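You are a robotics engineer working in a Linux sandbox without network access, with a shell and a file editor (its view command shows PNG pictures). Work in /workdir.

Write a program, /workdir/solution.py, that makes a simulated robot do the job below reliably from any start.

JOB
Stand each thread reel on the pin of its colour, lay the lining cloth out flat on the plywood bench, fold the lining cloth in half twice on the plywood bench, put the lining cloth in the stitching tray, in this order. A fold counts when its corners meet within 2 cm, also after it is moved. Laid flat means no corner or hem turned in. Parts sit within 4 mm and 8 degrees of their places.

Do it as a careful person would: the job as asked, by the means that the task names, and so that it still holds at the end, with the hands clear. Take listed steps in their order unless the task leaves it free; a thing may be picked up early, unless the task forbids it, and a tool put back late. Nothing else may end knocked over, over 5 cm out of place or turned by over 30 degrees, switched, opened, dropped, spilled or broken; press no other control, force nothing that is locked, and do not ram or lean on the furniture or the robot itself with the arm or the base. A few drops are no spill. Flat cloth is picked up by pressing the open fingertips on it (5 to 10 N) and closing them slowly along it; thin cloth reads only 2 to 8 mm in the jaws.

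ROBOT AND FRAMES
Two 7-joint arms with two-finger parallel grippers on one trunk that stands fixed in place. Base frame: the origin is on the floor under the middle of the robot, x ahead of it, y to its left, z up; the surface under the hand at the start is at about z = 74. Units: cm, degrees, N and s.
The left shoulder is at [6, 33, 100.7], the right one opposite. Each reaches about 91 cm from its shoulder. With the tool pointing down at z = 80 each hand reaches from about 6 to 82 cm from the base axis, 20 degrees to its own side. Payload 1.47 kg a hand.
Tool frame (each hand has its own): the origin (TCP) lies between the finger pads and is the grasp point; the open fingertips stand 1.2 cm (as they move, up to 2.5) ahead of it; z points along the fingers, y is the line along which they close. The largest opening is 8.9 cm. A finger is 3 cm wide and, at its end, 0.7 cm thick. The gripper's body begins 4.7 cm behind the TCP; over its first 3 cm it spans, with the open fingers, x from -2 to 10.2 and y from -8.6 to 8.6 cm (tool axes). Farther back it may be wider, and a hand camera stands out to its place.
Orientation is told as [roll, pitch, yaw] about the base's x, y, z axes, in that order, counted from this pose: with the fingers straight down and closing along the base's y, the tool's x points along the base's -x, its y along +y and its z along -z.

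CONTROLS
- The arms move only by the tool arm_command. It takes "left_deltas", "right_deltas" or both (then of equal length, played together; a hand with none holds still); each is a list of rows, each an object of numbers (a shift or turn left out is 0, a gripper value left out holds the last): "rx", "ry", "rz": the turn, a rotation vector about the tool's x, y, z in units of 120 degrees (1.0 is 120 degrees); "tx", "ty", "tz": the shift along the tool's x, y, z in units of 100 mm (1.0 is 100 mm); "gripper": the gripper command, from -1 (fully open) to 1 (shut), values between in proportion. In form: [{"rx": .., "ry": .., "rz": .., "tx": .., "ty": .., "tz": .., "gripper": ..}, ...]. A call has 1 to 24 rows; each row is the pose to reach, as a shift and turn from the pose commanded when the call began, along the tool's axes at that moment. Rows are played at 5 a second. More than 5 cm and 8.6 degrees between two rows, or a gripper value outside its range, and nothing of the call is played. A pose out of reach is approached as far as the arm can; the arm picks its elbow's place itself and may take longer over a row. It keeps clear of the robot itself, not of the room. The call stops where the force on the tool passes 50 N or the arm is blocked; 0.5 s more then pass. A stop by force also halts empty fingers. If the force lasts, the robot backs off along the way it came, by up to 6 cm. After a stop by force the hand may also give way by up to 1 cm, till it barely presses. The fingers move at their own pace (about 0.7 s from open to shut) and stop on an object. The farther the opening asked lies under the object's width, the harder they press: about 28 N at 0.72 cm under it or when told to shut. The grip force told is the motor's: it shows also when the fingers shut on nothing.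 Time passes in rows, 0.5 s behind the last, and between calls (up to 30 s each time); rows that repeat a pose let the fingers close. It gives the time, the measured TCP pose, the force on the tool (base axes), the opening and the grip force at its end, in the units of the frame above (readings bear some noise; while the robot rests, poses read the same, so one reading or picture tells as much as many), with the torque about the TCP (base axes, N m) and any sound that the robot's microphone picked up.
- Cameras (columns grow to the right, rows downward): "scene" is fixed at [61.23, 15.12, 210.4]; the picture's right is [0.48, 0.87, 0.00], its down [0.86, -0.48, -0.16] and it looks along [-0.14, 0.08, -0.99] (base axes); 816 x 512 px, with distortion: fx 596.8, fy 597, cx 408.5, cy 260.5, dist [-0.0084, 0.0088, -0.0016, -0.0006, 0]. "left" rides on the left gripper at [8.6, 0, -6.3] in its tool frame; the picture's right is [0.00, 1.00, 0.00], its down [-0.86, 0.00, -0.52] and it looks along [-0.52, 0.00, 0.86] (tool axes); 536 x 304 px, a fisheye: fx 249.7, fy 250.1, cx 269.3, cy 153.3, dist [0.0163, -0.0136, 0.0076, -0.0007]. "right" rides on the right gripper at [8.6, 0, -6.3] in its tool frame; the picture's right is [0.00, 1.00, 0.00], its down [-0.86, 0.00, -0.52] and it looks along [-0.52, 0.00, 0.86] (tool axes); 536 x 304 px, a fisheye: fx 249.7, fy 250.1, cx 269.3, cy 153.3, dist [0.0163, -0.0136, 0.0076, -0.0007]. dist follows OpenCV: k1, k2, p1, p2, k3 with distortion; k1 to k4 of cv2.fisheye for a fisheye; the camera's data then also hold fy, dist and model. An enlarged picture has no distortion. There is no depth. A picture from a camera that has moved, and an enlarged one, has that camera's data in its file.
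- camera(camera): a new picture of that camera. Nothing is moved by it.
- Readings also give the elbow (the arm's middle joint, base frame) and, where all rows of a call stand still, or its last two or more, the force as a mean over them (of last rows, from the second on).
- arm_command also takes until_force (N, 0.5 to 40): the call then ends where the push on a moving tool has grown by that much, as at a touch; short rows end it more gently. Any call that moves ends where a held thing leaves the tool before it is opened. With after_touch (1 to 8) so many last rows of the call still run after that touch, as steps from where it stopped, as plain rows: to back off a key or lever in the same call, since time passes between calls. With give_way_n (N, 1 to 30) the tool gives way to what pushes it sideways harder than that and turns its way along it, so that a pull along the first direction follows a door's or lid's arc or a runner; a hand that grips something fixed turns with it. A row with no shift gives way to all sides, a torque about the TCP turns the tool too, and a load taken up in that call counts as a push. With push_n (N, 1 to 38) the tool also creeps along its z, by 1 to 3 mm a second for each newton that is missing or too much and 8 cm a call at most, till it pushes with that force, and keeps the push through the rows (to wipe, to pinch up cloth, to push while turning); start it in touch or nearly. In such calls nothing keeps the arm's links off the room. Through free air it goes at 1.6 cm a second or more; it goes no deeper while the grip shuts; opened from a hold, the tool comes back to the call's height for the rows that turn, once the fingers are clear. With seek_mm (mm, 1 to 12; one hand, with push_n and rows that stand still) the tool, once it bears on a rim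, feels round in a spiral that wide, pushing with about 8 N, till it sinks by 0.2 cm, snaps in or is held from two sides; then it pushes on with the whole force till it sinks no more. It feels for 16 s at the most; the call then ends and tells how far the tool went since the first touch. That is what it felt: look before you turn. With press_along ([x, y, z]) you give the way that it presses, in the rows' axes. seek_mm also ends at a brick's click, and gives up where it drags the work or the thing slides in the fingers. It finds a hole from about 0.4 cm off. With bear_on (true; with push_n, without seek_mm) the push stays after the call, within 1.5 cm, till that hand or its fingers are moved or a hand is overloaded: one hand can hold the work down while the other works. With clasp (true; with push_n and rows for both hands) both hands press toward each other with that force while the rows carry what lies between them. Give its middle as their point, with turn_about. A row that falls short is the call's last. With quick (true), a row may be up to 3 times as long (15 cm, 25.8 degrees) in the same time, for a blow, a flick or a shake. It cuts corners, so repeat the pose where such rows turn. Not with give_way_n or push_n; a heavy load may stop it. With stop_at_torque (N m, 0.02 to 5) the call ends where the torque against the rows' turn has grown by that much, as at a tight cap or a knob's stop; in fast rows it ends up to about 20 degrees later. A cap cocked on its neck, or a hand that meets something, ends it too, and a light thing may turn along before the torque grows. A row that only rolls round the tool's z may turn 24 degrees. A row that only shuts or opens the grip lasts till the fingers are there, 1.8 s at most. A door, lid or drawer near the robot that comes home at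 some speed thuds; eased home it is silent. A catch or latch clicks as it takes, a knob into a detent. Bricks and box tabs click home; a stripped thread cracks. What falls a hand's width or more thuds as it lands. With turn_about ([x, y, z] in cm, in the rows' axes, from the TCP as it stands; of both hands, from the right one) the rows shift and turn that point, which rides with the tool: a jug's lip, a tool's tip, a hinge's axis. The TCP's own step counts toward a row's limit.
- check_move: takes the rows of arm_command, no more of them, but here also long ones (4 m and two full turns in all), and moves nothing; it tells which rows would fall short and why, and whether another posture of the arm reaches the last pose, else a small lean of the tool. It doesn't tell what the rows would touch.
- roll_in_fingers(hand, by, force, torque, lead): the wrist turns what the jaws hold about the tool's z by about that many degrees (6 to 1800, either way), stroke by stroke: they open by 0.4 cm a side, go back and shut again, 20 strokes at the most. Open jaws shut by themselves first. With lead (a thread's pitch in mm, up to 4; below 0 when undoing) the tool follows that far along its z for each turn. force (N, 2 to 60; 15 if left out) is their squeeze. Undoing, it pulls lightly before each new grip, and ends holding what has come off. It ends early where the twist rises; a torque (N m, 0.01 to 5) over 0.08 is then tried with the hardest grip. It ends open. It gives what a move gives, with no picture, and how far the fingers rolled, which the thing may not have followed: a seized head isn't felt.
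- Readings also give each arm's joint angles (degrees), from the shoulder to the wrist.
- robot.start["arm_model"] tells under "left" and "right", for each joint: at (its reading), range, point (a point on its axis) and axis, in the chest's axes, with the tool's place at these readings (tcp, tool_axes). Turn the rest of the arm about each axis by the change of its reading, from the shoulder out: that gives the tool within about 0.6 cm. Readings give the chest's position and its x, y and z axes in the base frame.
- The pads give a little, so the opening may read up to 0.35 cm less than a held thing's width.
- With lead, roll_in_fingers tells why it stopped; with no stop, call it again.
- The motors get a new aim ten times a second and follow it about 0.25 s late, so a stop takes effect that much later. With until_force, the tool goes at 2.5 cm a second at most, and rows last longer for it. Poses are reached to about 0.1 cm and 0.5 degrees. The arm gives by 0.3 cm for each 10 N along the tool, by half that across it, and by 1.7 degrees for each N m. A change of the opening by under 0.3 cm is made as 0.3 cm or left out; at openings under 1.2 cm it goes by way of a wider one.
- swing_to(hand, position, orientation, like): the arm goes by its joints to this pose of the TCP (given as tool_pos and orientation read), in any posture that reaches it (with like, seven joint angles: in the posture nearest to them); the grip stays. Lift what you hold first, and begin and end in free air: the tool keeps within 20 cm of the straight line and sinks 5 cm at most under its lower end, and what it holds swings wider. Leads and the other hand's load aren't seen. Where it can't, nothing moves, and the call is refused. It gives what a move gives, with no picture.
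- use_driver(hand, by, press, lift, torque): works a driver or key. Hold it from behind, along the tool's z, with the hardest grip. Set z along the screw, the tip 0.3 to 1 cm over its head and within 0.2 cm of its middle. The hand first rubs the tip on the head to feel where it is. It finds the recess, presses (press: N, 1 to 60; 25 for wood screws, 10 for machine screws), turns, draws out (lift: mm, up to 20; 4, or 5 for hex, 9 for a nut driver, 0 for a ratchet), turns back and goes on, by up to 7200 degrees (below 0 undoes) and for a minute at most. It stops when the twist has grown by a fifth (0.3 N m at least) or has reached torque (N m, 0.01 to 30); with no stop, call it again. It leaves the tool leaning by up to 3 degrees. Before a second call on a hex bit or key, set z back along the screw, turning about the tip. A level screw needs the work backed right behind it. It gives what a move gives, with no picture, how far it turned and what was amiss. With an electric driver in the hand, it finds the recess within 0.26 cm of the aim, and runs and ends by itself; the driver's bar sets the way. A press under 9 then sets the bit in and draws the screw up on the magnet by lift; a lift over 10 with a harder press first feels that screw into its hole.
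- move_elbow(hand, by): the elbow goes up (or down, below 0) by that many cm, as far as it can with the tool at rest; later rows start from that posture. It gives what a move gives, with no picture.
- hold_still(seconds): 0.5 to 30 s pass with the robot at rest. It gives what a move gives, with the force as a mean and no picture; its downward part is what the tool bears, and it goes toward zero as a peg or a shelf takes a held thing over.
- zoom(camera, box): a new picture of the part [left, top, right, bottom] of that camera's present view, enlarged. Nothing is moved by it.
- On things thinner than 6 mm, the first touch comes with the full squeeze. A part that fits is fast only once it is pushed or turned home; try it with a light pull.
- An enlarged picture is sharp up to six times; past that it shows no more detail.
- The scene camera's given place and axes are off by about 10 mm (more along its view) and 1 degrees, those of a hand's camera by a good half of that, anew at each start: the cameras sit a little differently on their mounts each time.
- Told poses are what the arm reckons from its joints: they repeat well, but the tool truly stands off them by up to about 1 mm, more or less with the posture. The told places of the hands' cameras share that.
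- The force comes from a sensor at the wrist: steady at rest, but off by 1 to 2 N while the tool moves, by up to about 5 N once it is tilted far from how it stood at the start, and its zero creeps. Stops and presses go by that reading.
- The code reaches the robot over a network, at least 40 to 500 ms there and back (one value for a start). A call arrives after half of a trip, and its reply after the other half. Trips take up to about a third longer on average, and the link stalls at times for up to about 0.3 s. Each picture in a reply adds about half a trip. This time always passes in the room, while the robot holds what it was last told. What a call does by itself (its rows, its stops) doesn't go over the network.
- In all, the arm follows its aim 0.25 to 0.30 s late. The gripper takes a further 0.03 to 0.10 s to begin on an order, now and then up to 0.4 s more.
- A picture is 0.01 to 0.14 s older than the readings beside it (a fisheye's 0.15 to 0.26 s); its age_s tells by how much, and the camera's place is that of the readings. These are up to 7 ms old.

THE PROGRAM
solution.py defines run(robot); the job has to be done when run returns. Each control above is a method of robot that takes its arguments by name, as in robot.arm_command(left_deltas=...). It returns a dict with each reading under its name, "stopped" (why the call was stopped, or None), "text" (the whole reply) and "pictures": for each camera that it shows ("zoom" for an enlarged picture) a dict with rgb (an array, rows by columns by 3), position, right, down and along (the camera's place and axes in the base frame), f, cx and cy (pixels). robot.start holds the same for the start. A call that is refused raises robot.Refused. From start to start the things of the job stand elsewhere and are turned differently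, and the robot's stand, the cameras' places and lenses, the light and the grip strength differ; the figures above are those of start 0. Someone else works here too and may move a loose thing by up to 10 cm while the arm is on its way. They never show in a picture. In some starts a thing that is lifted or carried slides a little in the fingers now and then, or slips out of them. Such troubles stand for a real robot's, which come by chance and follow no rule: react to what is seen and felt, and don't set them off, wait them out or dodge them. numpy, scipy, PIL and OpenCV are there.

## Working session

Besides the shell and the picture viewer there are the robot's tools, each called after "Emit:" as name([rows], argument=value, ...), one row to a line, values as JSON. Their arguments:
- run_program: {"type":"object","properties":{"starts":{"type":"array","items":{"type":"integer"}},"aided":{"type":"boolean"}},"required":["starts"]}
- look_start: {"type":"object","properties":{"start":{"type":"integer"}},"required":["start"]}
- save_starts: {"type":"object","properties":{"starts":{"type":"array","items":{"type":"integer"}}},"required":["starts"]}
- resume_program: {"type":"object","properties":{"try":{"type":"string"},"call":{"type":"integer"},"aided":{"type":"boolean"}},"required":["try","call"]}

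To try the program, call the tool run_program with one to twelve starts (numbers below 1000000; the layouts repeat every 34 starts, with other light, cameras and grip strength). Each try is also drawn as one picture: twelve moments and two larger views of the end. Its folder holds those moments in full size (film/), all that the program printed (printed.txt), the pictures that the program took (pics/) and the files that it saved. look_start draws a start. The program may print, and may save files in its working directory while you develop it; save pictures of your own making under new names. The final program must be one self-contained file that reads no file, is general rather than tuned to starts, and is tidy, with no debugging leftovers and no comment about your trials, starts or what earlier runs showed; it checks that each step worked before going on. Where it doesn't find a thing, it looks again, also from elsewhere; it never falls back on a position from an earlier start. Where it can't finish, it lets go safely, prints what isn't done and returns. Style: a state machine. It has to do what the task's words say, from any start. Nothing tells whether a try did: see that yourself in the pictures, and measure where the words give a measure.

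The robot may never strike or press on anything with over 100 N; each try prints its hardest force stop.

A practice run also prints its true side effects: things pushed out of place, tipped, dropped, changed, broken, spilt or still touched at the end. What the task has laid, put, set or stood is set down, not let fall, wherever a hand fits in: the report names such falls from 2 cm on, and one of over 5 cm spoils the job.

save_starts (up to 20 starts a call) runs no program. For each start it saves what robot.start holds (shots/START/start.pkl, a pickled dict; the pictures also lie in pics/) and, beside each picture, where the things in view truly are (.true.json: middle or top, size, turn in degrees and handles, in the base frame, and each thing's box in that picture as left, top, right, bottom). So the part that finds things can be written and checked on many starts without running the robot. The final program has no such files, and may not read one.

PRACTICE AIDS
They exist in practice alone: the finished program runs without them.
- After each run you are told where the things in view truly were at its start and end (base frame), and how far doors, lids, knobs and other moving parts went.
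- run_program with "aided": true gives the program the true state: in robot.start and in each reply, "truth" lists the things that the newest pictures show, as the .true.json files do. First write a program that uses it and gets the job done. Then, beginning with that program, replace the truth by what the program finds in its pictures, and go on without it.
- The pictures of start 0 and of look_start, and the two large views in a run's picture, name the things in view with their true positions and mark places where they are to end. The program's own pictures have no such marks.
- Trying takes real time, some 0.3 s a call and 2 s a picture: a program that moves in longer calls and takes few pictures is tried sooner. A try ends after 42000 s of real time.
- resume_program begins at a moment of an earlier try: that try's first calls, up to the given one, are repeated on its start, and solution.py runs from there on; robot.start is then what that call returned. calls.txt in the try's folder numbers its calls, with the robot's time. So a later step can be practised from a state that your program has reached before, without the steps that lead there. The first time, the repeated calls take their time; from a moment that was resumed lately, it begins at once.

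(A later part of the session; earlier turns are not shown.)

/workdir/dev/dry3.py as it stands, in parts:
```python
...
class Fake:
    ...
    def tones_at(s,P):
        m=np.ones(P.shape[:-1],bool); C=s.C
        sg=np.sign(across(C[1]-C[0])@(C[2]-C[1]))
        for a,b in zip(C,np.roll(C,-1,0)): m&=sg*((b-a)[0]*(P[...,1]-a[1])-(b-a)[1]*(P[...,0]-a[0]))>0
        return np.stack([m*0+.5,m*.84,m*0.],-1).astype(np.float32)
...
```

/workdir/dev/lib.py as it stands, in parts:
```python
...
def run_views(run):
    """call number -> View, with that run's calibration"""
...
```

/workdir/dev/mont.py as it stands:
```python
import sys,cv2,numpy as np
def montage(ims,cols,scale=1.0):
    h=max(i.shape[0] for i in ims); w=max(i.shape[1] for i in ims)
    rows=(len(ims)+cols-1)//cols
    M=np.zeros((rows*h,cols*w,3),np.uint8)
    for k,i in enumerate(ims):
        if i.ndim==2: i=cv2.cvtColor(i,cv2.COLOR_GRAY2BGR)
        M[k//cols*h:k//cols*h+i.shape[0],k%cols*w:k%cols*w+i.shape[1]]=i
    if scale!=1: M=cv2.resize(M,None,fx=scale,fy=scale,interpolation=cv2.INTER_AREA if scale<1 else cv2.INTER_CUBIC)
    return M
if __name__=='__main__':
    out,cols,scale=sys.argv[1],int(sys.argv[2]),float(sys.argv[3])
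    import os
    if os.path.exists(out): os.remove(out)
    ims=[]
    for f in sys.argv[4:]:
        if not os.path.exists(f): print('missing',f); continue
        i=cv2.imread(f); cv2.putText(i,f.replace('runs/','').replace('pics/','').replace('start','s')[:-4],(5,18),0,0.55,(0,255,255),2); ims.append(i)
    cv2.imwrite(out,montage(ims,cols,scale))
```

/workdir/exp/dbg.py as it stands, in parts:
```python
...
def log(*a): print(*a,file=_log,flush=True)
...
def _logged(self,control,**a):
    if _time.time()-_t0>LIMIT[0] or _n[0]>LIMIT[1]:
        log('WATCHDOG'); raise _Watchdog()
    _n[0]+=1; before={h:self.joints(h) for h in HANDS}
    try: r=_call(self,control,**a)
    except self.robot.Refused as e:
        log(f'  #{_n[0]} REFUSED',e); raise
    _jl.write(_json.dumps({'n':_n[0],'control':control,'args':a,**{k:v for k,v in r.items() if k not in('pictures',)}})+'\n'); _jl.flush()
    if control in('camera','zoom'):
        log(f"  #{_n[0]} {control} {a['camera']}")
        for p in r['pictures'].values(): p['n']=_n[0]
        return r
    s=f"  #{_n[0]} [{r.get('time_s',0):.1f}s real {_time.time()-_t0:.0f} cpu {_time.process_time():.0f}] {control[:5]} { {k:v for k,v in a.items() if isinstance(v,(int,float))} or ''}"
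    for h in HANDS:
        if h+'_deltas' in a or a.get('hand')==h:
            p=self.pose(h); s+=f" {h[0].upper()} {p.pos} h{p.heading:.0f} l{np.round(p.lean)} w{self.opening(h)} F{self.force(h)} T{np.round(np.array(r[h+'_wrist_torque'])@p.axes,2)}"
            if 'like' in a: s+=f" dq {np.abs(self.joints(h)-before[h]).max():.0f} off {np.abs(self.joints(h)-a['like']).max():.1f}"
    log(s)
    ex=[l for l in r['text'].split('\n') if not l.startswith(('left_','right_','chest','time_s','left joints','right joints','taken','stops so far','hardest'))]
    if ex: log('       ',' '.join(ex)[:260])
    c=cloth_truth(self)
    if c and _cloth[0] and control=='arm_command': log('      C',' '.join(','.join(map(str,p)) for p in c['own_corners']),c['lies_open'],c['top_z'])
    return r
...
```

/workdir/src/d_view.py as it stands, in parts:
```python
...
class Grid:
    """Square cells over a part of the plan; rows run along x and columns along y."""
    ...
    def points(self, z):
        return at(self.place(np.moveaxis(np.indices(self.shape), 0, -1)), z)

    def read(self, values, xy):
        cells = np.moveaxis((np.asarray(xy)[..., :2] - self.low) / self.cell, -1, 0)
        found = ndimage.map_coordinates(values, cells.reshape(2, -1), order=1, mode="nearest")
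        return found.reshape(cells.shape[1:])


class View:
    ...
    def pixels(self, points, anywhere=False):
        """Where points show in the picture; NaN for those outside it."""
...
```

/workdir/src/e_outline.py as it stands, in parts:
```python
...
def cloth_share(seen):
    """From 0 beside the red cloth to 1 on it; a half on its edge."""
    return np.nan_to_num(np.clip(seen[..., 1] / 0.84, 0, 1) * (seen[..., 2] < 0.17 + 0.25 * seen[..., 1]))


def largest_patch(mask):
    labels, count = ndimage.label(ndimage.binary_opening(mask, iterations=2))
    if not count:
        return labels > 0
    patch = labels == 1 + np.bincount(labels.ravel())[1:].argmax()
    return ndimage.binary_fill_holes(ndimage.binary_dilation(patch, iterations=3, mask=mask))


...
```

```bash
cd /workdir; ls old/src_016; grep -n -B3 -A14 '"ridge"' old/src_016/h_cloth.py | cut -c1-200 | head -120; grep -n -A22 'def let_go' old/src_016/h_cloth.py | cut -c1-200
```

```text
a_head.py
b_arm.py
c_body.py
d_view.py
e_find.py
e_outline.py
f_world.py
g_reels.py
h_cloth.py
z_main.py
214-        stuck = self.tries["stuck"] % 4 if cloth.area < 0.8 * CLOTH_AREA else 0
215-        for pair in pairs[stuck // 2:8] if stuck < 3 else []:
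216-            hem = cloth.area > 0.6 * CLOTH_AREA and length(pair[0].point - pair[1].point) > 30.0 and cloth.worth(*pair) > 1.0
217:            for pleated in (True, False) if hem and P["ridge"] else (False,):
218-                yield [dict(zip(HANDS, pair)), dict(zip(HANDS, pair[::-1]))], pleated
219-        for tip in sorted(cloth.tips, key=lambda tip: -tip.quality):
220-            yield [{hand: tip} for hand in HANDS], False
221-
222-    def lift_cloth(self):
223-        """Takes the cloth by what look like the ends of an edge, holds it up and stretches it."""
224-        body = self.body
225-        self.lane = self.places_to_lay(CLOTH_SIDES[0])[0]
226-        for ways, self.pleated in self.lift_choices():
227-            plans = [routes for tips in ways for routes in [self.lift_routes(tips, self.pleated)] if routes]
228-            if plans:
229-                break
230-        else:
231-            raise Setback("no hand can take the lining cloth")
```

```bash
cd /workdir/dev; cat > hem.py <<'E'
import sys,re,glob,ast
for d in sorted(glob.glob(f'/workdir/runs/{sys.argv[1]}_start*'),key=lambda d:int(d.split('start')[-1])):
    P=None;last=None;ev=[];kind=None
    for l in open(d+'/log.txt'):
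        if l.startswith('PARAM'): Pn=eval(l[6:].replace('np.float64','float'))
        if l.startswith('STATE relay'): P=Pn; ev=[]; kind='R'
        if l.startswith('STATE lift'): kind='L'
        if l.startswith('  PINCH'): ev.append(l.split('-> w')[1].strip())
        if l.startswith('  TRAIL'): ev.append('dir'+l.split()[4])
        if l.startswith('SETBACK'): ev.append('!'+l[8:20])
        if l.startswith('  LOOK'):
            m=re.search(r'#(\d+) area (\d+) .*uneven (\S+) folds (\S+)',l); cur=(int(m[2]),float(m[3]))
            if kind=='R': print(d.split('start')[-1],'#'+m[1],last,'->',cur,ev,{k:P[k] for k in('hemopen','margin','release','more','relforce','hemlean')}.values())
            last=cur; kind=None
E
python hem.py 032 | sed 's/dict_values//' | sort -t"'" -k8 | cut -c1-150
```

```text
42 #239 (1411, 2.2) -> (1420, 1.7) ['0.19', '0.0'] ([4.0, 1.3, 'stroke', 0.8, 8.0, 0.0])
44 #76 (1444, 1.8) -> (1487, 1.5) ['0.0', '0.59'] ([4.0, 0.2, 'stroke', 2.0, 8.0, 0.0])
47 #227 (1454, 1.6) -> (1383, 1.8) ['0.27', '0.0'] ([4.0, 0.2, 'plain', 0.8, 8.0, 0.0])
47 #279 (1438, 1.3) -> (1390, 1.4) ['0.17', '0.0'] ([4.0, 1.3, 'stroke', 2.0, 4.0, 0.0])
50 #143 (1487, 2.4) -> (1475, 2.2) ['0.0', '0.2'] ([4.0, 1.3, 'stroke', 2.0, 8.0, 0.0])
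65 #224 (1479, 0.6) -> (1451, 0.7) ['0.16', '0.0'] ([4.0, 0.2, 'stroke', 0.8, 4.0, 0.0])
66 #123 (1508, 1.0) -> (838, 6.7) ['0.15', '0.11', 'dir-176', '!stopped in r', '!there is no ', '!there is no '] ([4.0, 0.2, 'stroke', 2.0, 8.0, 0.0])
60 #165 (1483, 1.1) -> (505, 4.7) ['0.21', '0.13', 'dir0', '!stopped in r', 'dir0'] ([4.0, 1.3, 'plain', 2.0, 4.0, -25.0])
54 #164 (1479, 0.5) -> (508, 5.8) ['0.19', '0.13', 'dir180', '!stopped in r', 'dir0'] ([4.0, 1.3, 'stroke', 0.8, 4.0, 0.0])
47 #102 (1388, 1.3) -> (717, 13.8) ['0.17', '0.2', 'dir180', '!stopped in r', 'dir0'] ([4.0, 1.3, 'stroke', 0.8, 8.0, 0.0])
37 #117 (1415, 0.5) -> (1382, 2.2) ['0.21', '0.23', 'dir8'] ([5.0, 0.2, 'plain', 0.8, 4.0, -25.0])
65 #192 (1508, 1.8) -> (1416, 1.4) ['0.2', '0.36', 'dir0'] ([5.0, 1.3, 'plain', 0.8, 8.0, -25.0])
37 #171 (1526, 2.8) -> (1453, 8.0) ['0.39', '0.23', 'dir-172'] ([5.0, 1.3, 'plain', 0.8, 8.0, 0.0])
42 #227 (1472, 0.6) -> (1411, 2.2) ['0.19', '0.24', 'dir0'] ([5.0, 1.3, 'plain', 2.0, 4.0, -25.0])
50 #113 (1344, 0.6) -> (1500, 2.0) ['0.2', '0.2', 'dir180'] ([5.0, 0.2, 'plain', 2.0, 4.0, -25.0])
50 #131 (1500, 2.0) -> (1487, 2.4) ['0.2', '0.2', 'dir0'] ([4.0, 1.3, 'plain', 2.0, 4.0, -25.0])
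66 #83 (1560, 0.9) -> (1485, 1.5) ['0.21', '0.21', 'dir-176'] ([5.0, 0.2, 'plain', 2.0, 4.0, -25.0])
44 #180 (1453, 6.9) -> (1392, 4.4) ['0.2', '0.2', 'dir180'] ([4.0, 0.2, 'plain', 2.0, 4.0, 0.0])
63 #159 (1514, 3.1) -> (1475, 2.2) ['0.2', '0.2', 'dir0'] ([5.0, 0.2, 'plain', 2.0, 8.0, -25.0])
42 #308 (1490, 0.3) -> (1473, 0.4) ['0.24', '0.19', 'dir180'] ([4.0, 1.3, 'plain', 2.0, 8.0, 0.0])
63 #175 (1475, 2.2) -> (1503, 5.8) ['0.2', '0.2', 'dir180'] ([4.0, 0.2, 'plain', 2.0, 8.0, 0.0])
37 #225 (1558, 0.8) -> (1408, 0.4) ['0.21', '0.21', 'dir-172'] ([5.0, 1.3, 'stroke', 0.8, 4.0, 0.0])
37 #261 (1405, 1.1) -> (1373, 1.6) ['0.64', '0.44', 'dir-172'] ([5.0, 0.2, 'stroke', 0.8, 4.0, 0.0])
37 #99 (1599, 0.4) -> (1415, 0.5) ['0.23', '0.21', 'dir-172'] ([5.0, 1.3, 'stroke', 0.8, 4.0, 0.0])
42 #274 (1481, 0.6) -> (1491, 0.2) ['0.19', '0.24', 'dir180'] ([5.0, 0.2, 'stroke', 0.8, 4.0, 0.0])
42 #292 (1491, 0.2) -> (1490, 0.3) ['0.19', '0.19', 'dir0'] ([5.0, 0.2, 'stroke', 0.8, 4.0, 0.0])
50 #178 (1480, 1.1) -> (1619, 0.6) ['0.2', '0.2', 'dir180'] ([4.0, 0.2, 'stroke', 0.8, 4.0, 0.0])
60 #144 (1469, 0.7) -> (1483, 1.1) ['0.21', '0.21', 'dir180'] ([5.0, 0.2, 'stroke', 0.8, 4.0, 0.0])
63 #141 (1338, 0.8) -> (1514, 3.1) ['0.24', '0.2', 'dir180'] ([5.0, 0.2, 'stroke', 0.8, 4.0, 0.0])
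63 #245 (1467, 0.6) -> (1470, 2.0) ['0.2', '0.24', 'dir180'] ([5.0, 0.2, 'stroke', 0.8, 4.0, 0.0])
65 #260 (1397, 0.7) -> (1525, 3.7) ['0.2', '0.23', 'dir180'] ([5.0, 0.2, 'stroke', 0.8, 4.0, 0.0])
37 #243 (1408, 0.4) -> (1405, 1.1) ['0.44', '0.21', 'dir4'] ([5.0, 0.2, 'stroke', 0.8, 8.0, 0.0])
42 #209 (1606, 0.6) -> (1472, 0.6) ['0.19', '0.19', 'dir180'] ([5.0, 0.2, 'stroke', 0.8, 8.0, 0.0])
46 #276 (1591, 0.9) -> (1599, 0.6) ['0.2', '0.2', 'dir-176'] ([4.0, 0.2, 'stroke', 0.8, 8.0, 0.0])
54 #109 (1498, 8.7) -> (1432, 0.3) ['0.19', '0.19', 'dir0'] ([5.0, 1.3, 'stroke', 0.8, 8.0, 0.0])
54 #125 (1432, 0.3) -> (1497, 1.2) ['0.19', '0.19', 'dir180'] ([5.0, 0.2, 'stroke', 0.8, 8.0, 0.0])
60 #109 (1548, 3.2) -> (1508, 2.4) ['0.21', '0.21', 'dir-176'] ([4.0, 0.2, 'stroke', 0.8, 8.0, 0.0])
65 #121 (1444, 0.9) -> (1592, 0.9) ['0.23', '0.2', 'dir-168'] ([4.0, 0.2, 'stroke', 0.8, 8.0, 0.0])
65 #157 (1486, 0.8) -> (1426, 1.5) ['0.2', '0.2', 'dir4'] ([5.0, 1.3, 'stroke', 0.8, 8.0, 0.0])
65 #208 (1416, 1.4) -> (1479, 0.6) ['0.2', '0.2', 'dir180'] ([5.0, 0.2, 'stroke', 0.8, 8.0, 0.0])
37 #154 (1599, 1.1) -> (1526, 2.8) ['0.21', '0.16', 'dir4'] ([4.0, 0.2, 'stroke', 2.0, 4.0, 0.0])
44 #113 (1579, 3.1) -> (1418, 1.7) ['0.25', '0.2', 'dir180'] ([4.0, 1.3, 'stroke', 2.0, 4.0, 0.0])
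44 #148 (1381, 0.5) -> (1481, 4.4) ['0.2', '0.2', 'dir180'] ([5.0, 1.3, 'stroke', 2.0, 4.0, 0.0])
46 #102 (1575, 2.5) -> (1479, 2.3) ['0.2', '0.16', 'dir-172'] ([4.0, 0.2, 'stroke', 2.0, 4.0, 0.0])
47 #158 (1425, 1.2) -> (652, 4.5) ['0.2', '0.07', 'dir0'] ([4.0, 0.2, 'stroke', 2.0, 4.0, 0.0])
63 #211 (1516, 0.8) -> (1519, 2.3) ['0.2', '0.2', 'dir-180'] ([4.0, 0.2, 'stroke', 2.0, 4.0, 0.0])
65 #140 (1592, 0.9) -> (1486, 0.8) ['0.2', '0.2', 'dir-172'] ([5.0, 0.2, 'stroke', 2.0, 4.0, 0.0])
44 #164 (1481, 4.4) -> (1453, 6.9) ['0.2', '0.36', 'dir180'] ([5.0, 0.2, 'stroke', 2.0, 8.0, 0.0])
47 #140 (1499, 1.8) -> (1425, 1.2) ['0.2', '0.17', 'dir180'] ([4.0, 1.3, 'stroke', 2.0, 8.0, 0.0])
47 #215 (1369, 2.1) -> (1454, 1.6) ['0.2', '0.2', 'dir180'] ([5.0, 0.2, 'stroke', 2.0, 8.0, 0.0])
54 #91 (1600, 0.6) -> (1498, 8.7) ['0.19', '0.19', 'dir180'] ([5.0, 1.3, 'stroke', 2.0, 8.0, 0.0])
63 #229 (1519, 2.3) -> (1467, 0.6) ['0.16', '0.2', 'dir0'] ([4.0, 0.2, 'stroke', 2.0, 8.0, 0.0])
63 #319 (1423, 0.8) -> (1469, 5.4) ['0.2', '0.2', 'dir180'] ([5.0, 1.3, 'stroke', 2.0, 8.0, 0.0])
65 #276 (1525, 3.7) -> (1427, 7.6) ['0.4', '0.2', 'dir180'] ([5.0, 1.3, 'stroke', 2.0, 8.0, 0.0])
```

```bash
cd /workdir; grep -n -B2 -A8 'pleated' old/src_016/h_cloth.py | cut -c1-220 | sed -n 1,110p
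```

```text
168-        return best[:14]
169-
170:    def lift_routes(self, tips, pleated):
171-        """Routes on which hands take tips of the cloth and hold it up between them, ready to be
172-        stretched. They sweep its hem up, or gather pleats that run in from the hem."""
173-        points = {hand: tip.point for hand, tip in tips.items()}
174-        middle = self.cloth.rim.mean(0)
175-        chords = {hand: points.get(OTHER[hand], middle) - points[hand] for hand in tips}
176:        overhang = P["margin"] + P["pleat"] if pleated else 2.0
177-        width = np.clip(length(chords["left"]) - 2 * overhang - 1.0, 17.0, 30.0) if len(tips) == 2 else 0.0
178-        hang = self.lane.place([26.0, 0.0])
179-        options = {}
180-        for hand, tip in tips.items():
181-            toward = 1 if (tip.ways[0] - tip.ways[1]) @ chords[hand] > 0 else -1
182-            along = tip.ways[toward < 0]
183-            swing = wrap(-90 * SIDE[hand] - bearing(chords[hand])) + wrap(bearing(chords[hand]) - bearing(along))
184-            end = hang + [0.0, SIDE[hand] * width / 2]
--
195-            pinches = [Pinch(tip.point + (2.0 + skew / 40) * along + 4.0 * inward, way(skew) @ [inward, along], PINCH_OPENING, step=0.0)
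196-                       for skew in (0.0, 40.0)]
197:            if pleated:
198-                pinches = [Pinch(tip.corner + overhang * along + P["ridgeinset"] * inward, along, P["pleat"], step=0.0)]
199-            options[hand] = self.pinch_options(hand, pinches, -halving, onward)
200-        return self.cloth_routes(options)
201-
202-    def lays_away(self, routes):
203-        """Whether the cloth is to be trailed away from the robot, to keep its upper side up."""
204-        if len(routes) < 2 or self.cloth.area < 0.6 * CLOTH_AREA:
205-            return False
--
215-        for pair in pairs[stuck // 2:8] if stuck < 3 else []:
216-            hem = cloth.area > 0.6 * CLOTH_AREA and length(pair[0].point - pair[1].point) > 30.0 and cloth.worth(*pair) > 1.0
217:            for pleated in (True, False) if hem and P["ridge"] else (False,):
218:                yield [dict(zip(HANDS, pair)), dict(zip(HANDS, pair[::-1]))], pleated
219-        for tip in sorted(cloth.tips, key=lambda tip: -tip.quality):
220-            yield [{hand: tip} for hand in HANDS], False
221-
222-    def lift_cloth(self):
223-        """Takes the cloth by what look like the ends of an edge, holds it up and stretches it."""
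224-        body = self.body
225-        self.lane = self.places_to_lay(CLOTH_SIDES[0])[0]
226:        for ways, self.pleated in self.lift_choices():
227:            plans = [routes for tips in ways for routes in [self.lift_routes(tips, self.pleated)] if routes]
228-            if plans:
229-                break
230-        else:
231-            raise Setback("no hand can take the lining cloth")
232-        routes = min(plans, key=lambda routes: total_price(routes) + 30 * self.lays_away(routes))
233-        self.away, self.smoothed = self.lays_away(routes), 0
234-        self.approach(routes)
235-        grips = {route.hand: route.note for route in routes}
--
252-    def overhang(self):
253-        """How much of the held hem lies beyond each hand."""
254:        return P["margin"] + P["pleat"] if self.pleated else 2.0
255-
256-    def lay_routes(self, frame, width, away, drags):
257-        """Routes to trail the hanging cloth out in a frame, toward the robot or away from it."""
258-        hem = width + 2 * self.overhang
259:        span, inset = CLOTH_SIDES[int(hem < np.mean(CLOTH_SIDES))], P["ridgeinset"] if self.pleated else 3.0
260-        back = frame.axes[0] * (-1 if away else 1)
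261-        *high, low, _ = trail(span - 3.0 + 4.0 * (hem < 32.0), *drags)
262-        options = {}
263-        for hand, (pinch, first_turn) in self.holding.items():
264-            arm, here = self.body.arm[hand], self.body.pose(hand)
265-            spot, heading = frame.place([span - inset if away else inset, SIDE[hand] * width / 2]), here.heading + frame.yaw
266-            sweep = way(bearing(pinch.sweep) + heading - first_turn.heading)
267-            letting = Pinch(spot, sweep, 6.5)
268:            if self.pleated:
269-                letting = Pinch(spot, sweep, pinch.opening + 1.5, 6.0, step=0.0)
270-            elif P["topple"] and all(way(bearing(p.sweep) + self.body.pose(h).heading - t.heading) @ back > 0.5 for h, (p, t) in self.holding.items()):
271-                letting = Pinch(spot + 3.6 * sweep, sweep, 8.7, 6.0, step=P["step"])
272-            options[hand] = []
273-            for tilt, tip, lean in itertools.product((0, 14, -14, 28, -28), (0, 15, -15), (0, 20, 40)):
274-                turn = Pose.tilted(here.pos, heading, tilt).leaning(tip * sweep)
275-                keys = [here, *[arm.reaching(at(spot + run * back, BENCH_Z + height + 0.7), heading, lean * back) for run, height in high],
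276-                        turn.touching(at(spot + low[0] * back, BENCH_Z + low[1] + 0.7)), turn.touching(at(spot, BENCH_Z + 0.7)),
--
308-                    "open": dict.fromkeys(grips, opening), **more}
309-
310:        if self.pleated:
311-            return self.stroke(grips, 0.0)
312-        if all(pinch.step is not None for pinch, _ in grips.values()):
313-            self.body.move({"open": dict.fromkeys(grips, STROKE_START), "wait": 0.4}, leg(STROKE_START, BENCH_Z + 0.6, speed=4.0))
314-            return self.stroke(grips, STROKE_START)
315-        self.body.move(*[leg(opening, BENCH_Z + 0.7, speed=3.0) for opening in np.linspace(STROKE_START, 6.5, 5)],
316-                       leg(6.5, BENCH_Z + 3.0, speed=8.0), leg(6.5, TRAVEL_Z - 2.0))
317-        self.holding = {}
318-
```

```bash
cd /workdir/dev; python - <<'E'
import re,glob
from PIL import Image, ImageDraw
ims=[]
for s,ns in ((50,[178]),(46,[276]),(65,[121,140]),(42,[209,274]),(37,[99,225]),(54,[109]),(63,[159]),(42,[308]),(50,[113])):
    d=f'/workdir/runs/032_start{s}'
    cams=[int(m[1]) for m in re.finditer(r'#(\d+) camera (left|right)',open(d+'/log.txt').read())]
    for n in ns:
        k=max(c for c in cams if c<n); f=glob.glob(f'{d}/pics/{k:03d}_*.png') or glob.glob(f'{d}/pics/{k:03d}_*.jpg')
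        im=Image.open(f[0]).convert('RGB'); ImageDraw.Draw(im).text((4,4),f'{s}#{n}',fill=(0,255,255)); ims.append(im)
W,H=ims[0].size; M=Image.new('RGB',(3*W,4*H))
for i,im in enumerate(ims): M.paste(im,(i%3*W,i//3*H))
M.save('/workdir/tmp/a.png')
E
```

```text
Traceback (most recent call last):
  File "<stdin>", line 9, in <module>
IndexError: list index out of range
```

View /workdir/tmp/a.png

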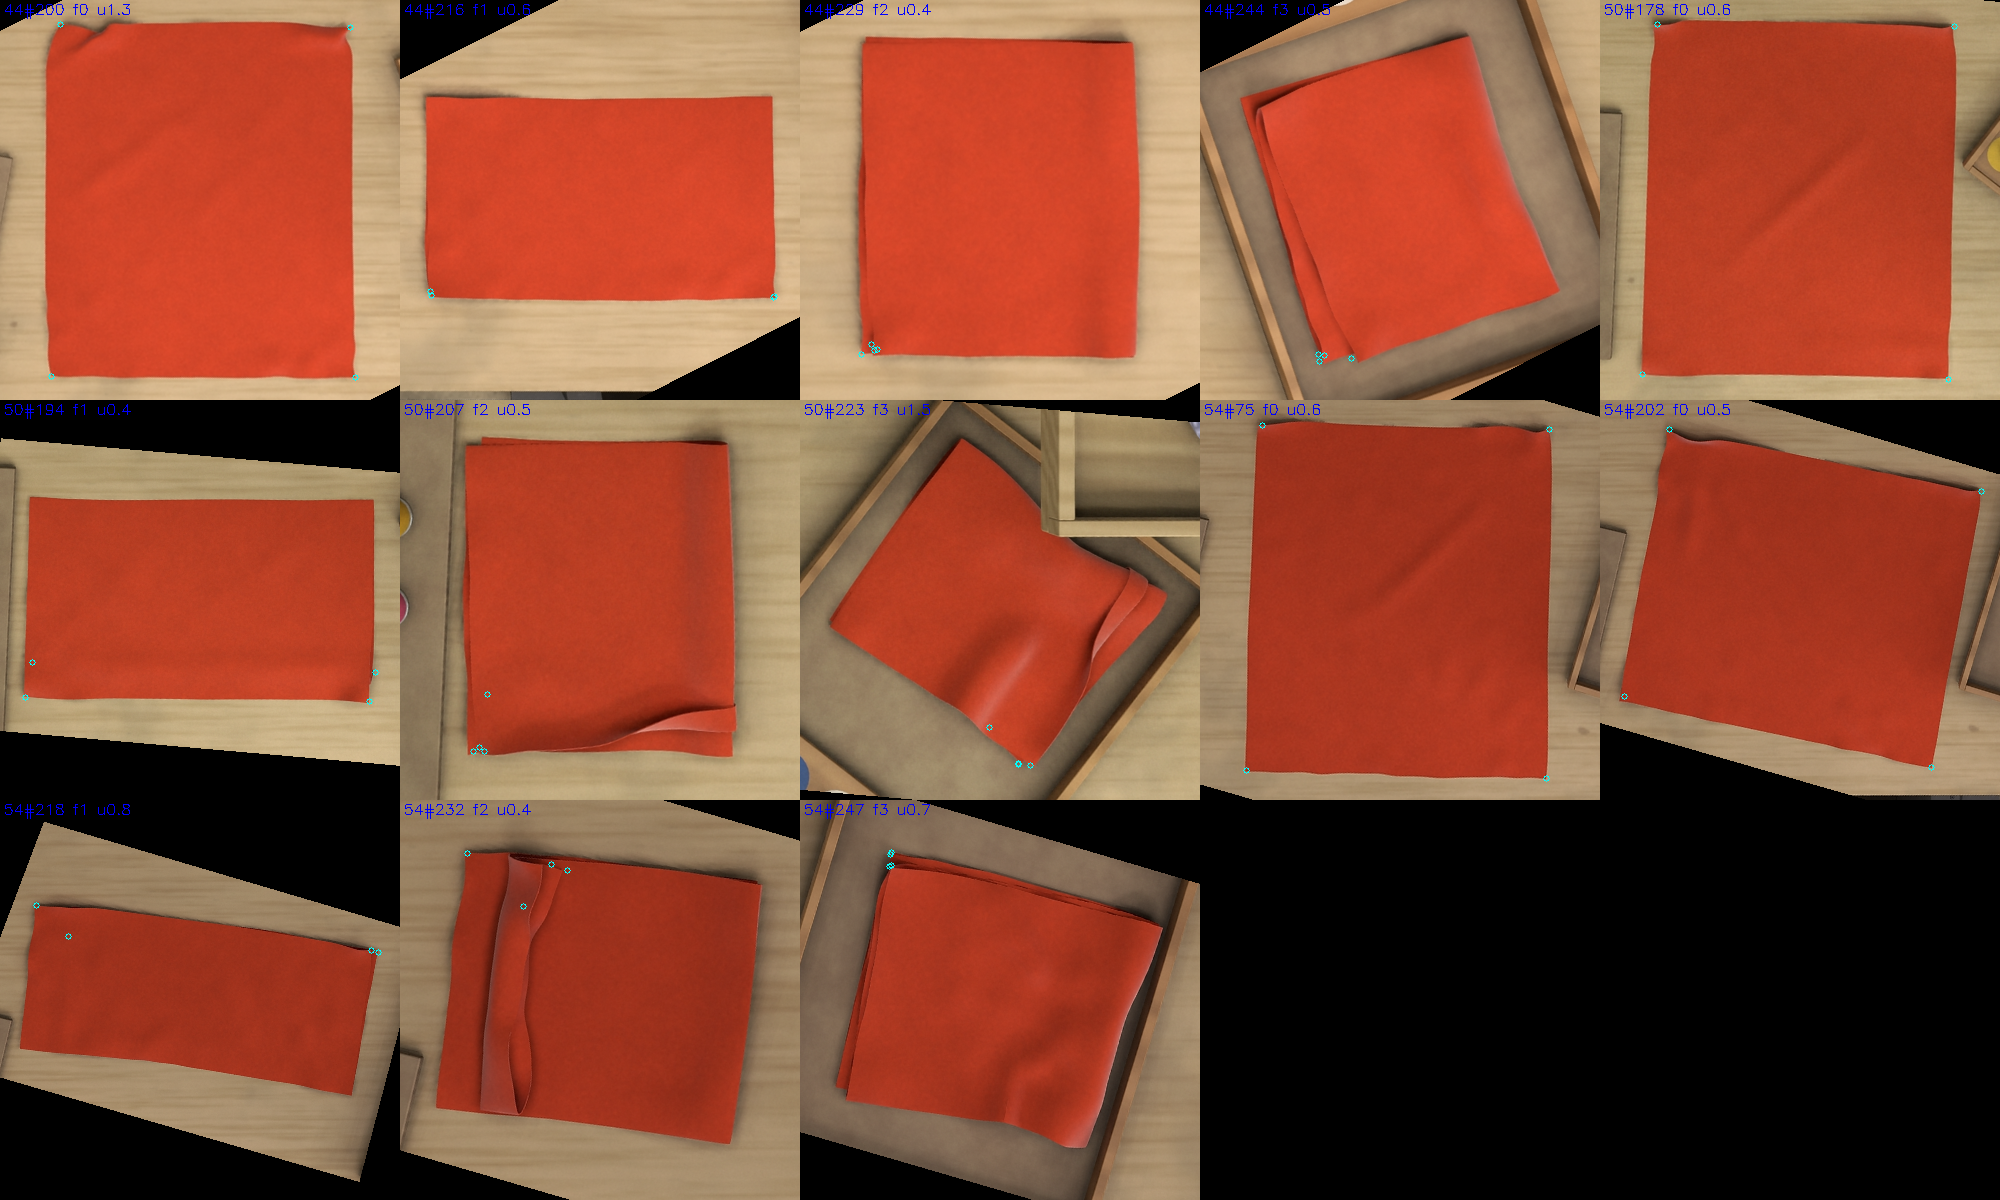

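```bash
cd /workdir; ls runs/032_start50/pics | head -30 | tr '\n' ' '; ls runs/032_start50/pics | wc -l; sed -n 1,60p dev/lib.py | cut -c1-200; head -5 runs/032_start50/calls.txt | cut -c1-200
```

```text
000_left.json 000_left.png 000_right.json 000_right.png 000_scene.json 000_scene.png 002_right.json 002_right.png 005_right.json 005_right.png 007_right.json 007_right.png 009_right.json 009_right.png 013_left.json 013_left.png 016_left.json 016_left.png 018_left.json 018_left.png 020_left.json 020_left.png 023_scene.json 023_scene.png 027_left.json 027_left.png 037_left.json 037_left.png 042_left.json 042_left.png 118
import glob,sys,os,time,re
from common import *
from mont import montage
for _f in sorted(glob.glob('/workdir/src/*.py')): exec(compile(open(_f).read(),_f,'exec'))
np.set_printoptions(precision=2,suppress=True,linewidth=170)
def calls(run): return {j['n']:j for j in map(json.loads,open(f'/workdir/runs/{run}/joints.jsonl'))}
def run_views(run):
    """call number -> View, with that run's calibration"""
    D=f'/workdir/runs/{run}'; J=calls(run); cal=json.load(open(D+'/calib.json')) if os.path.exists(D+'/calib.json') else None
    cams={c:Camera(c,loadpic(f'{D}/pics/000_{c}.png')) for c in('scene','left','right')}
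    if cal:
        for c in cams: cams[c].error=np.array((cal['cams'][c][0]+[0])[:7])
    fs=sorted((f for f in glob.glob(D+'/pics/*.png') if not os.path.basename(f).startswith('000')),key=lambda f:int(os.path.basename(f).split('_')[0]))
    ns=[n for n,j in J.items() if j['control'] in('camera','zoom')][:len(fs)]
    class L(dict):
        def __missing__(s,n):
            v=View(cams[n],loadpic(f'{D}/pics/000_{n}.png')) if isinstance(n,str) else View(cams[J[n]['args']['camera']],loadpic(fs[ns.index(n)])); s[n]=v
            prev=[j for k,j in J.items() if not isinstance(n,str) and k<n and 'left_width' in j]
            if prev:
                for h in HANDS:
                    c,r=Arm(h,[0,0,100.7]).balls(np.array([prev[-1][h+'_joint angles']]),prev[-1][h+'_width']); v.balls+=list(zip(c[0],r))
            return v
    V=L(); V.ns=ns; V.J=J; V.cams=cams; V.cal=cal; return V
1 2.8 s swing_to
2 2.9 s camera
3 5.4 s swing_to
4 5.5 s camera
5 7.0 s swing_to
```

```bash
cd /workdir/dev; cat > hp.py <<'E'
"""hand pictures before looks: hp.py NNN start#n ..."""
from lib import *
from PIL import Image, ImageDraw
ims=[]
for a in sys.argv[2:]:
    s,n=a.split('#'); V=run_views(f'{sys.argv[1]}_start{s}')
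    k=max(c for c in V.ns if c<int(n) and V.J[c]['args']['camera']!='scene')
    im=Image.fromarray(V[k].rgb.astype(np.uint8)); ImageDraw.Draw(im).text((4,4),a,fill=(0,255,255)); ims.append(im.resize((536,304)))
W,H=ims[0].size; M=Image.new('RGB',(3*W,(len(ims)+2)//3*H))
for i,im in enumerate(ims): M.paste(im,(i%3*W,i//3*H))
M.save('/workdir/tmp/a.png')
E
python hp.py 032 50#178 46#276 65#121 65#140 42#209 42#274 37#99 37#225 54#109 63#159 42#308 50#113
```

```text
(no output)
```

View /workdir/tmp/a.png

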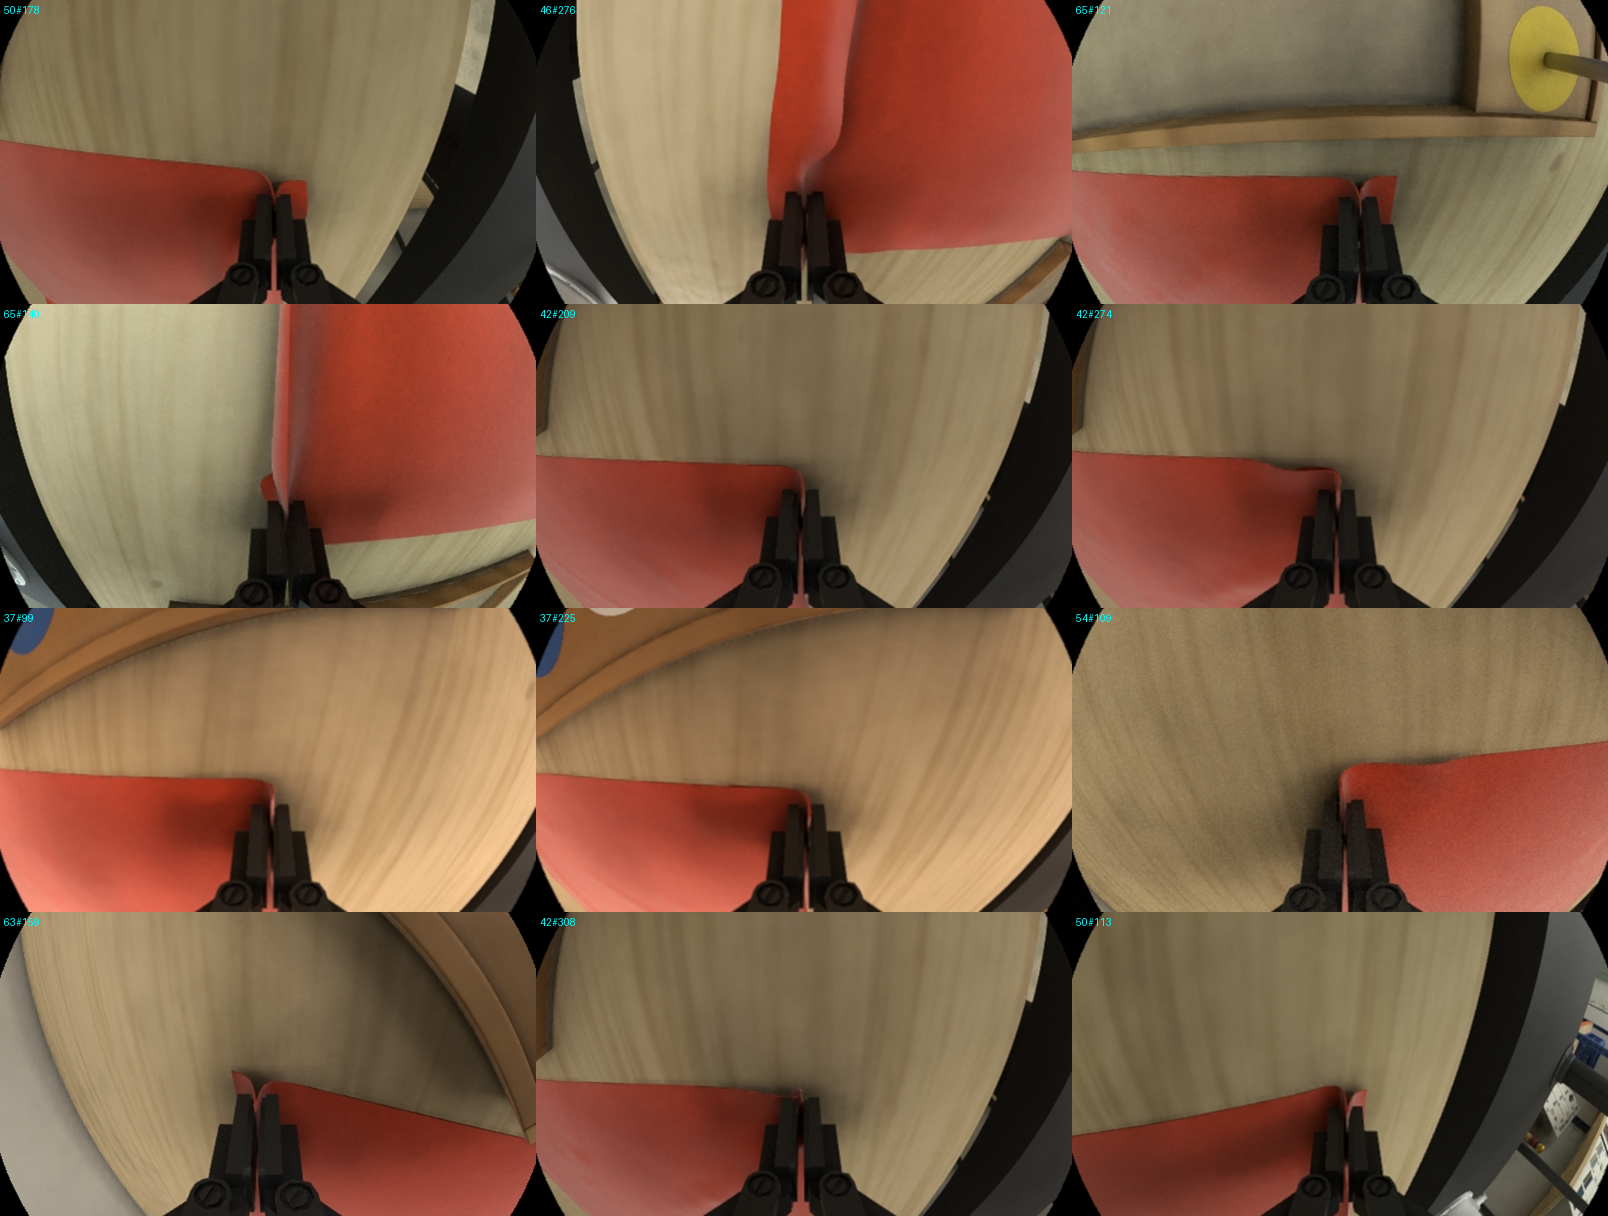

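```bash
cd /workdir/dev; cat > lifts.py <<'E'
import sys,re,glob,numpy as np
good=[]
for d in sorted(glob.glob(f'/workdir/runs/{sys.argv[1]}_start*'),key=lambda d:int(d.split('start')[-1])):
    last=None;ev=[];kind=None;C=None
    for l in open(d+'/log.txt'):
        if l.startswith('STATE relay'): ev=[]; kind='R'; sp=[]
        if l.startswith('STATE lift'): kind='L'; ev=[]; sp=[]
        if l.startswith('  PINCH'):
            ev.append(l.split('-> w')[1].strip()); m=re.search(r'spot \[(.*?)\] in (\S+)',l); sp.append((np.array(m[1].split(),float),float(m[2])))
        if l.startswith('  TRAIL'): ev.append('dir'+l.split()[4]); ev.append(' '.join(re.findall(r'l(\[.*?\])',l)))
        if l.startswith('SETBACK'): ev.append('!'+l[8:20])
        if l.startswith('  LOOK'):
            m=re.search(r'#(\d+) area (\d+) .*uneven (\S+) folds (\S+) stuck \d+ (.*)',l); cur=(int(m[2]),float(m[3]))
            if kind=='L' and len(sp)==2 and C is not None:
                ks=[np.linalg.norm(C[:,:2]-p,axis=1).argmin() for p,_ in sp]; ds=[round(float(np.linalg.norm(C[k,:2]-p)),1) for k,(p,_) in zip(ks,sp)]
                L=np.linalg.norm(C[ks[0]]-C[ks[1]])
                if all(3.4<x<5.6 for x in ds) and L>34: print(d.split('start')[-1]+'#'+m[1],last,'->',cur,ds,round(L,1),[round(a) for _,a in sp],*ev)
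            last=cur; kind=None; C=np.array(eval(m[5])[1])
E
python lifts.py 032 | cut -c1-170
```

```text
37#81 (1026, 3.9) -> (1599, 0.4) [4.8, 4.2] 42.9 [-59, -82] 0.23 0.21 dir8 [13.  6.] [0. 0.]
37#136 (1382, 2.2) -> (1599, 1.1) [4.8, 4.7] 43.1 [16, 8] 0.23 0.21 dir8 [13.  6.] [0. 0.]
37#209 (1391, 1.1) -> (1558, 0.8) [4.8, 3.8] 35.7 [0, -16] 0.21 0.28 dir8 [25. 12.] [0. 0.]
42#138 (1067, 5.0) -> (1187, 3.6) [4.9, 5.4] 36.1 [-134, 178] 0.35 1.05 dir0 [0. 0.] [0. 0.]
42#156 (1187, 3.6) -> (1381, 0.8) [4.7, 4.2] 41.7 [-2, -7] 0.24 0.19 dir0 [0. 0.] [0. 0.]
42#174 (1381, 0.8) -> (1585, 0.7) [4.7, 4.7] 43.0 [6, -4] 0.16 0.24 dir0 [0. 0.] [0. 0.]
42#193 (1585, 0.7) -> (1606, 0.6) [4.9, 4.7] 36.2 [99, 91] 0.19 0.24 dir0 [13.  6.] [ 0. 20.]
42#258 (1420, 1.7) -> (1481, 0.6) [4.7, 4.7] 36.7 [-10, -8] 0.24 0.19 dir0 [13.  5.] [0. 0.]
44#95 (1487, 1.5) -> (1579, 3.1) [4.7, 4.8] 42.2 [-92, -88] 0.2 0.67 dir0 [0. 0.] [0. 0.]
44#200 (1392, 4.4) -> (1585, 1.3) [4.7, 4.7] 36.3 [-180, -162] 0.2 0.2 dir0 [13.  6.] [0. 0.]
46#122 (1479, 2.3) -> (1399, 2.5) [5.4, 4.7] 42.9 [140, 80] 0.2 0.2 dir4 [  1. -20.] [0. 0.]
46#162 (1350, 1.8) -> (1271, 2.3) [5.2, 3.8] 35.5 [-91, -106] 1.21 0.29 dir12 [ 9. 25.] [0. 0.]
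46#199 (1439, 1.1) -> (1441, 1.9) [4.4, 4.8] 42.5 [4, 3] 0.2 0.2 dir8 [0. 0.] [0. 0.]
46#258 (1459, 1.8) -> (1591, 0.9) [4.1, 4.2] 42.1 [33, 2] 0.2 0.2 dir12 [13.  5.] [0. 0.]
47#82 (1392, 2.5) -> (1388, 1.3) [4.6, 3.5] 37.5 [-89, -95] 0.24 0.99 dir0 [13.  6.] [0. 0.]
47#178 (652, 4.5) -> (801, 9.7) [4.5, 4.6] 40.5 [-108, -148] 0.24 0.24 dir4 [0. 0.] [0. 0.]
47#198 (801, 9.7) -> (1369, 2.1) [4.6, 5.2] 35.5 [-44, -160] 0.17 0.27 dir0 [12.  7.] [0. 0.]
47#298 (1390, 1.4) -> (1469, 1.3) [4.4, 4.5] 36.6 [6, -7] 0.24 0.2 dir0 [12.  6.] [0. 0.]
50#162 (1475, 2.2) -> (1480, 1.1) [4.4, 4.6] 36.4 [-4, -6] 0.2 0.2 dir0 [0. 0.] [0. 0.]
50#284 (768, 7.7) -> (1576, 1.1) [4.5, 4.5] 38.8 [-172, -156] 0.2 0.16 dir0 [0. 0.] [0. 0.]
54#202 (850, 10.4) -> (1589, 0.5) [3.9, 4.4] 41.8 [-47, -66] 0.19 0.19 dir-12 [0. 0.] [0. 0.]
54#285 (503, 13.0) -> (599, 15.5) [4.3, 4.5] 34.2 [-18, -37] 1.12 0.29 dir-12 [0. 0.] [0. 0.]
60#230 (1344, 2.6) -> (1396, 2.1) [3.6, 4.7] 41.6 [17, -1] 0.21 0.23 dir4 [12.  7.] [0. 0.]
60#249 (1396, 2.1) -> (1536, 2.5) [4.7, 4.7] 41.4 [15, 3] 0.21 0.21 dir0 [12.  7.] [0. 0.]
60#268 (1536, 2.5) -> (1558, 2.0) [3.5, 4.8] 34.2 [83, 81] 0.21 0.23 dir0 [ 0. 20.] [0. 0.]
63#123 (1286, 2.9) -> (1338, 0.8) [4.7, 4.3] 37.3 [-84, -72] 0.24 0.64 dir-4 [13.  5.] [0. 0.]
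63#195 (1503, 5.8) -> (1516, 0.8) [4.7, 4.7] 37.2 [180, -178] 0.24 0.24 dir0 [0. 0.] [0. 0.]
63#303 (1442, 1.8) -> (1423, 0.8) [3.5, 4.8] 36.2 [29, -4] 0.24 0.24 dir0 [0. 0.] [0. 0.]
65#86 (1313, 3.1) -> (1421, 1.0) [4.8, 4.6] 39.0 [-92, -93] 0.2 0.2 dir12 [13.  4.] [-4. 20.]
65#105 (1421, 1.0) -> (1444, 0.9) [3.9, 4.9] 42.4 [11, 14] 0.29 0.23 dir12 [13.  4.] [-4. 20.]
65#175 (1426, 1.5) -> (1508, 1.8) [4.4, 5.1] 36.8 [1, -38] 0.2 0.2 dir176 [0. 0.] [ 1. 20.]
66#65 (1378, 3.6) -> (1560, 0.9) [4.8, 4.7] 35.9 [146, -176] 0.21 0.21 dir4 [23. 17.] [0. 0.]
66#105 (1485, 1.5) -> (1508, 1.0) [5.4, 4.8] 37.1 [140, -178] 0.84 0.29 dir4 [23. 16.] [0. 0.]
66#179 (969, 17.3) -> (197, 1.5) [4.6, 4.5] 41.1 [-50, -61] 0.21 1.27 !there is no  !there is no  !there is no 
66#258 (1417, 3.5) -> (1525, 1.5) [4.7, 4.9] 42.8 [78, 84] 0.21 0.21 dir4 [24. -3.] [-1. 20.]
68#82 (1302, 2.7) -> (1650, 0.6) [3.9, 4.5] 36.0 [161, -176] 0.2 0.2 dir0 [20. 39.] [0. 0.]
68#102 (1650, 0.6) -> (1428, 0.8) [4.6, 4.9] 37.3 [-2, 1] 0.24 0.2 dir-176 [0. 0.] [0. 0.]
68#179 (1178, 1.7) -> (1051, 2.5) [3.9, 4.3] 41.7 [104, 19] 0.32 0.2 dir180 [0. 0.] [10. 10.]
```

```bash
cd /workdir/dev; cat > lk.py <<'E'
"""lk.py NNN start#n ... : pictures of looks"""
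from lib import *
from PIL import Image
args=[a for a in sys.argv[2:] if '=' not in a]; kw=dict(a.split('=') for a in sys.argv[2:] if '=' in a)
S=int(kw.get('size',330)); C=int(kw.get('cols',6)); ims=[]; VV={}
for a in args:
    st,n=a.split('#'); V=VV.get(st) or VV.setdefault(st,run_views(f'{sys.argv[1]}_start{st}'))
    n=max(k for k in V.ns if k<=int(n) and V.J[k]['control']=='zoom' and V.J[k]['args']['camera']=='scene'); v=V[n]
    g=Grid((15,-70),(105,70),.5); P=g.points(74.2); P=P[largest_patch(cloth_share(v.tones_at(P))>.5)][:,:2]
    c=(P.min(0)+P.max(0))/2; h=(P.max(0)-P.min(0)).max()/2+2
    g=Grid(c-h,c+h,2*h/S); px=np.nan_to_num(v.pixels(g.points(74.2)),nan=-5).astype(np.float32)
    im=cv2.remap(v.rgb,px,None,cv2.INTER_LINEAR)[:S,:S].copy()
    for t in V.J[n].get('truth',[]):
        if t['name']=='lining cloth':
            for p in t['own_corners']: cv2.circle(im,tuple(((np.array(p[:2])-g.low)/g.cell).astype(int)[::-1].tolist()),3,(0,255,255),1)
    im=np.ascontiguousarray(im[::-1,::-1]); cv2.putText(im,a,(S//2-30,S//2),0,.5,(255,255,255),1); ims.append(im)
while len(ims)%C: ims.append(ims[0]*0)
Image.fromarray(np.vstack([np.hstack(ims[i:i+C]) for i in range(0,len(ims),C)])).save('/workdir/tmp/a.png')
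E
python lk.py 032 46#122 46#199 47#298 50#162 60#230 60#249 60#268 63#195 63#303 65#86 65#105 66#65 66#258 68#102 46#258 50#284 63#159 50#113
```

```text
(no output)
```

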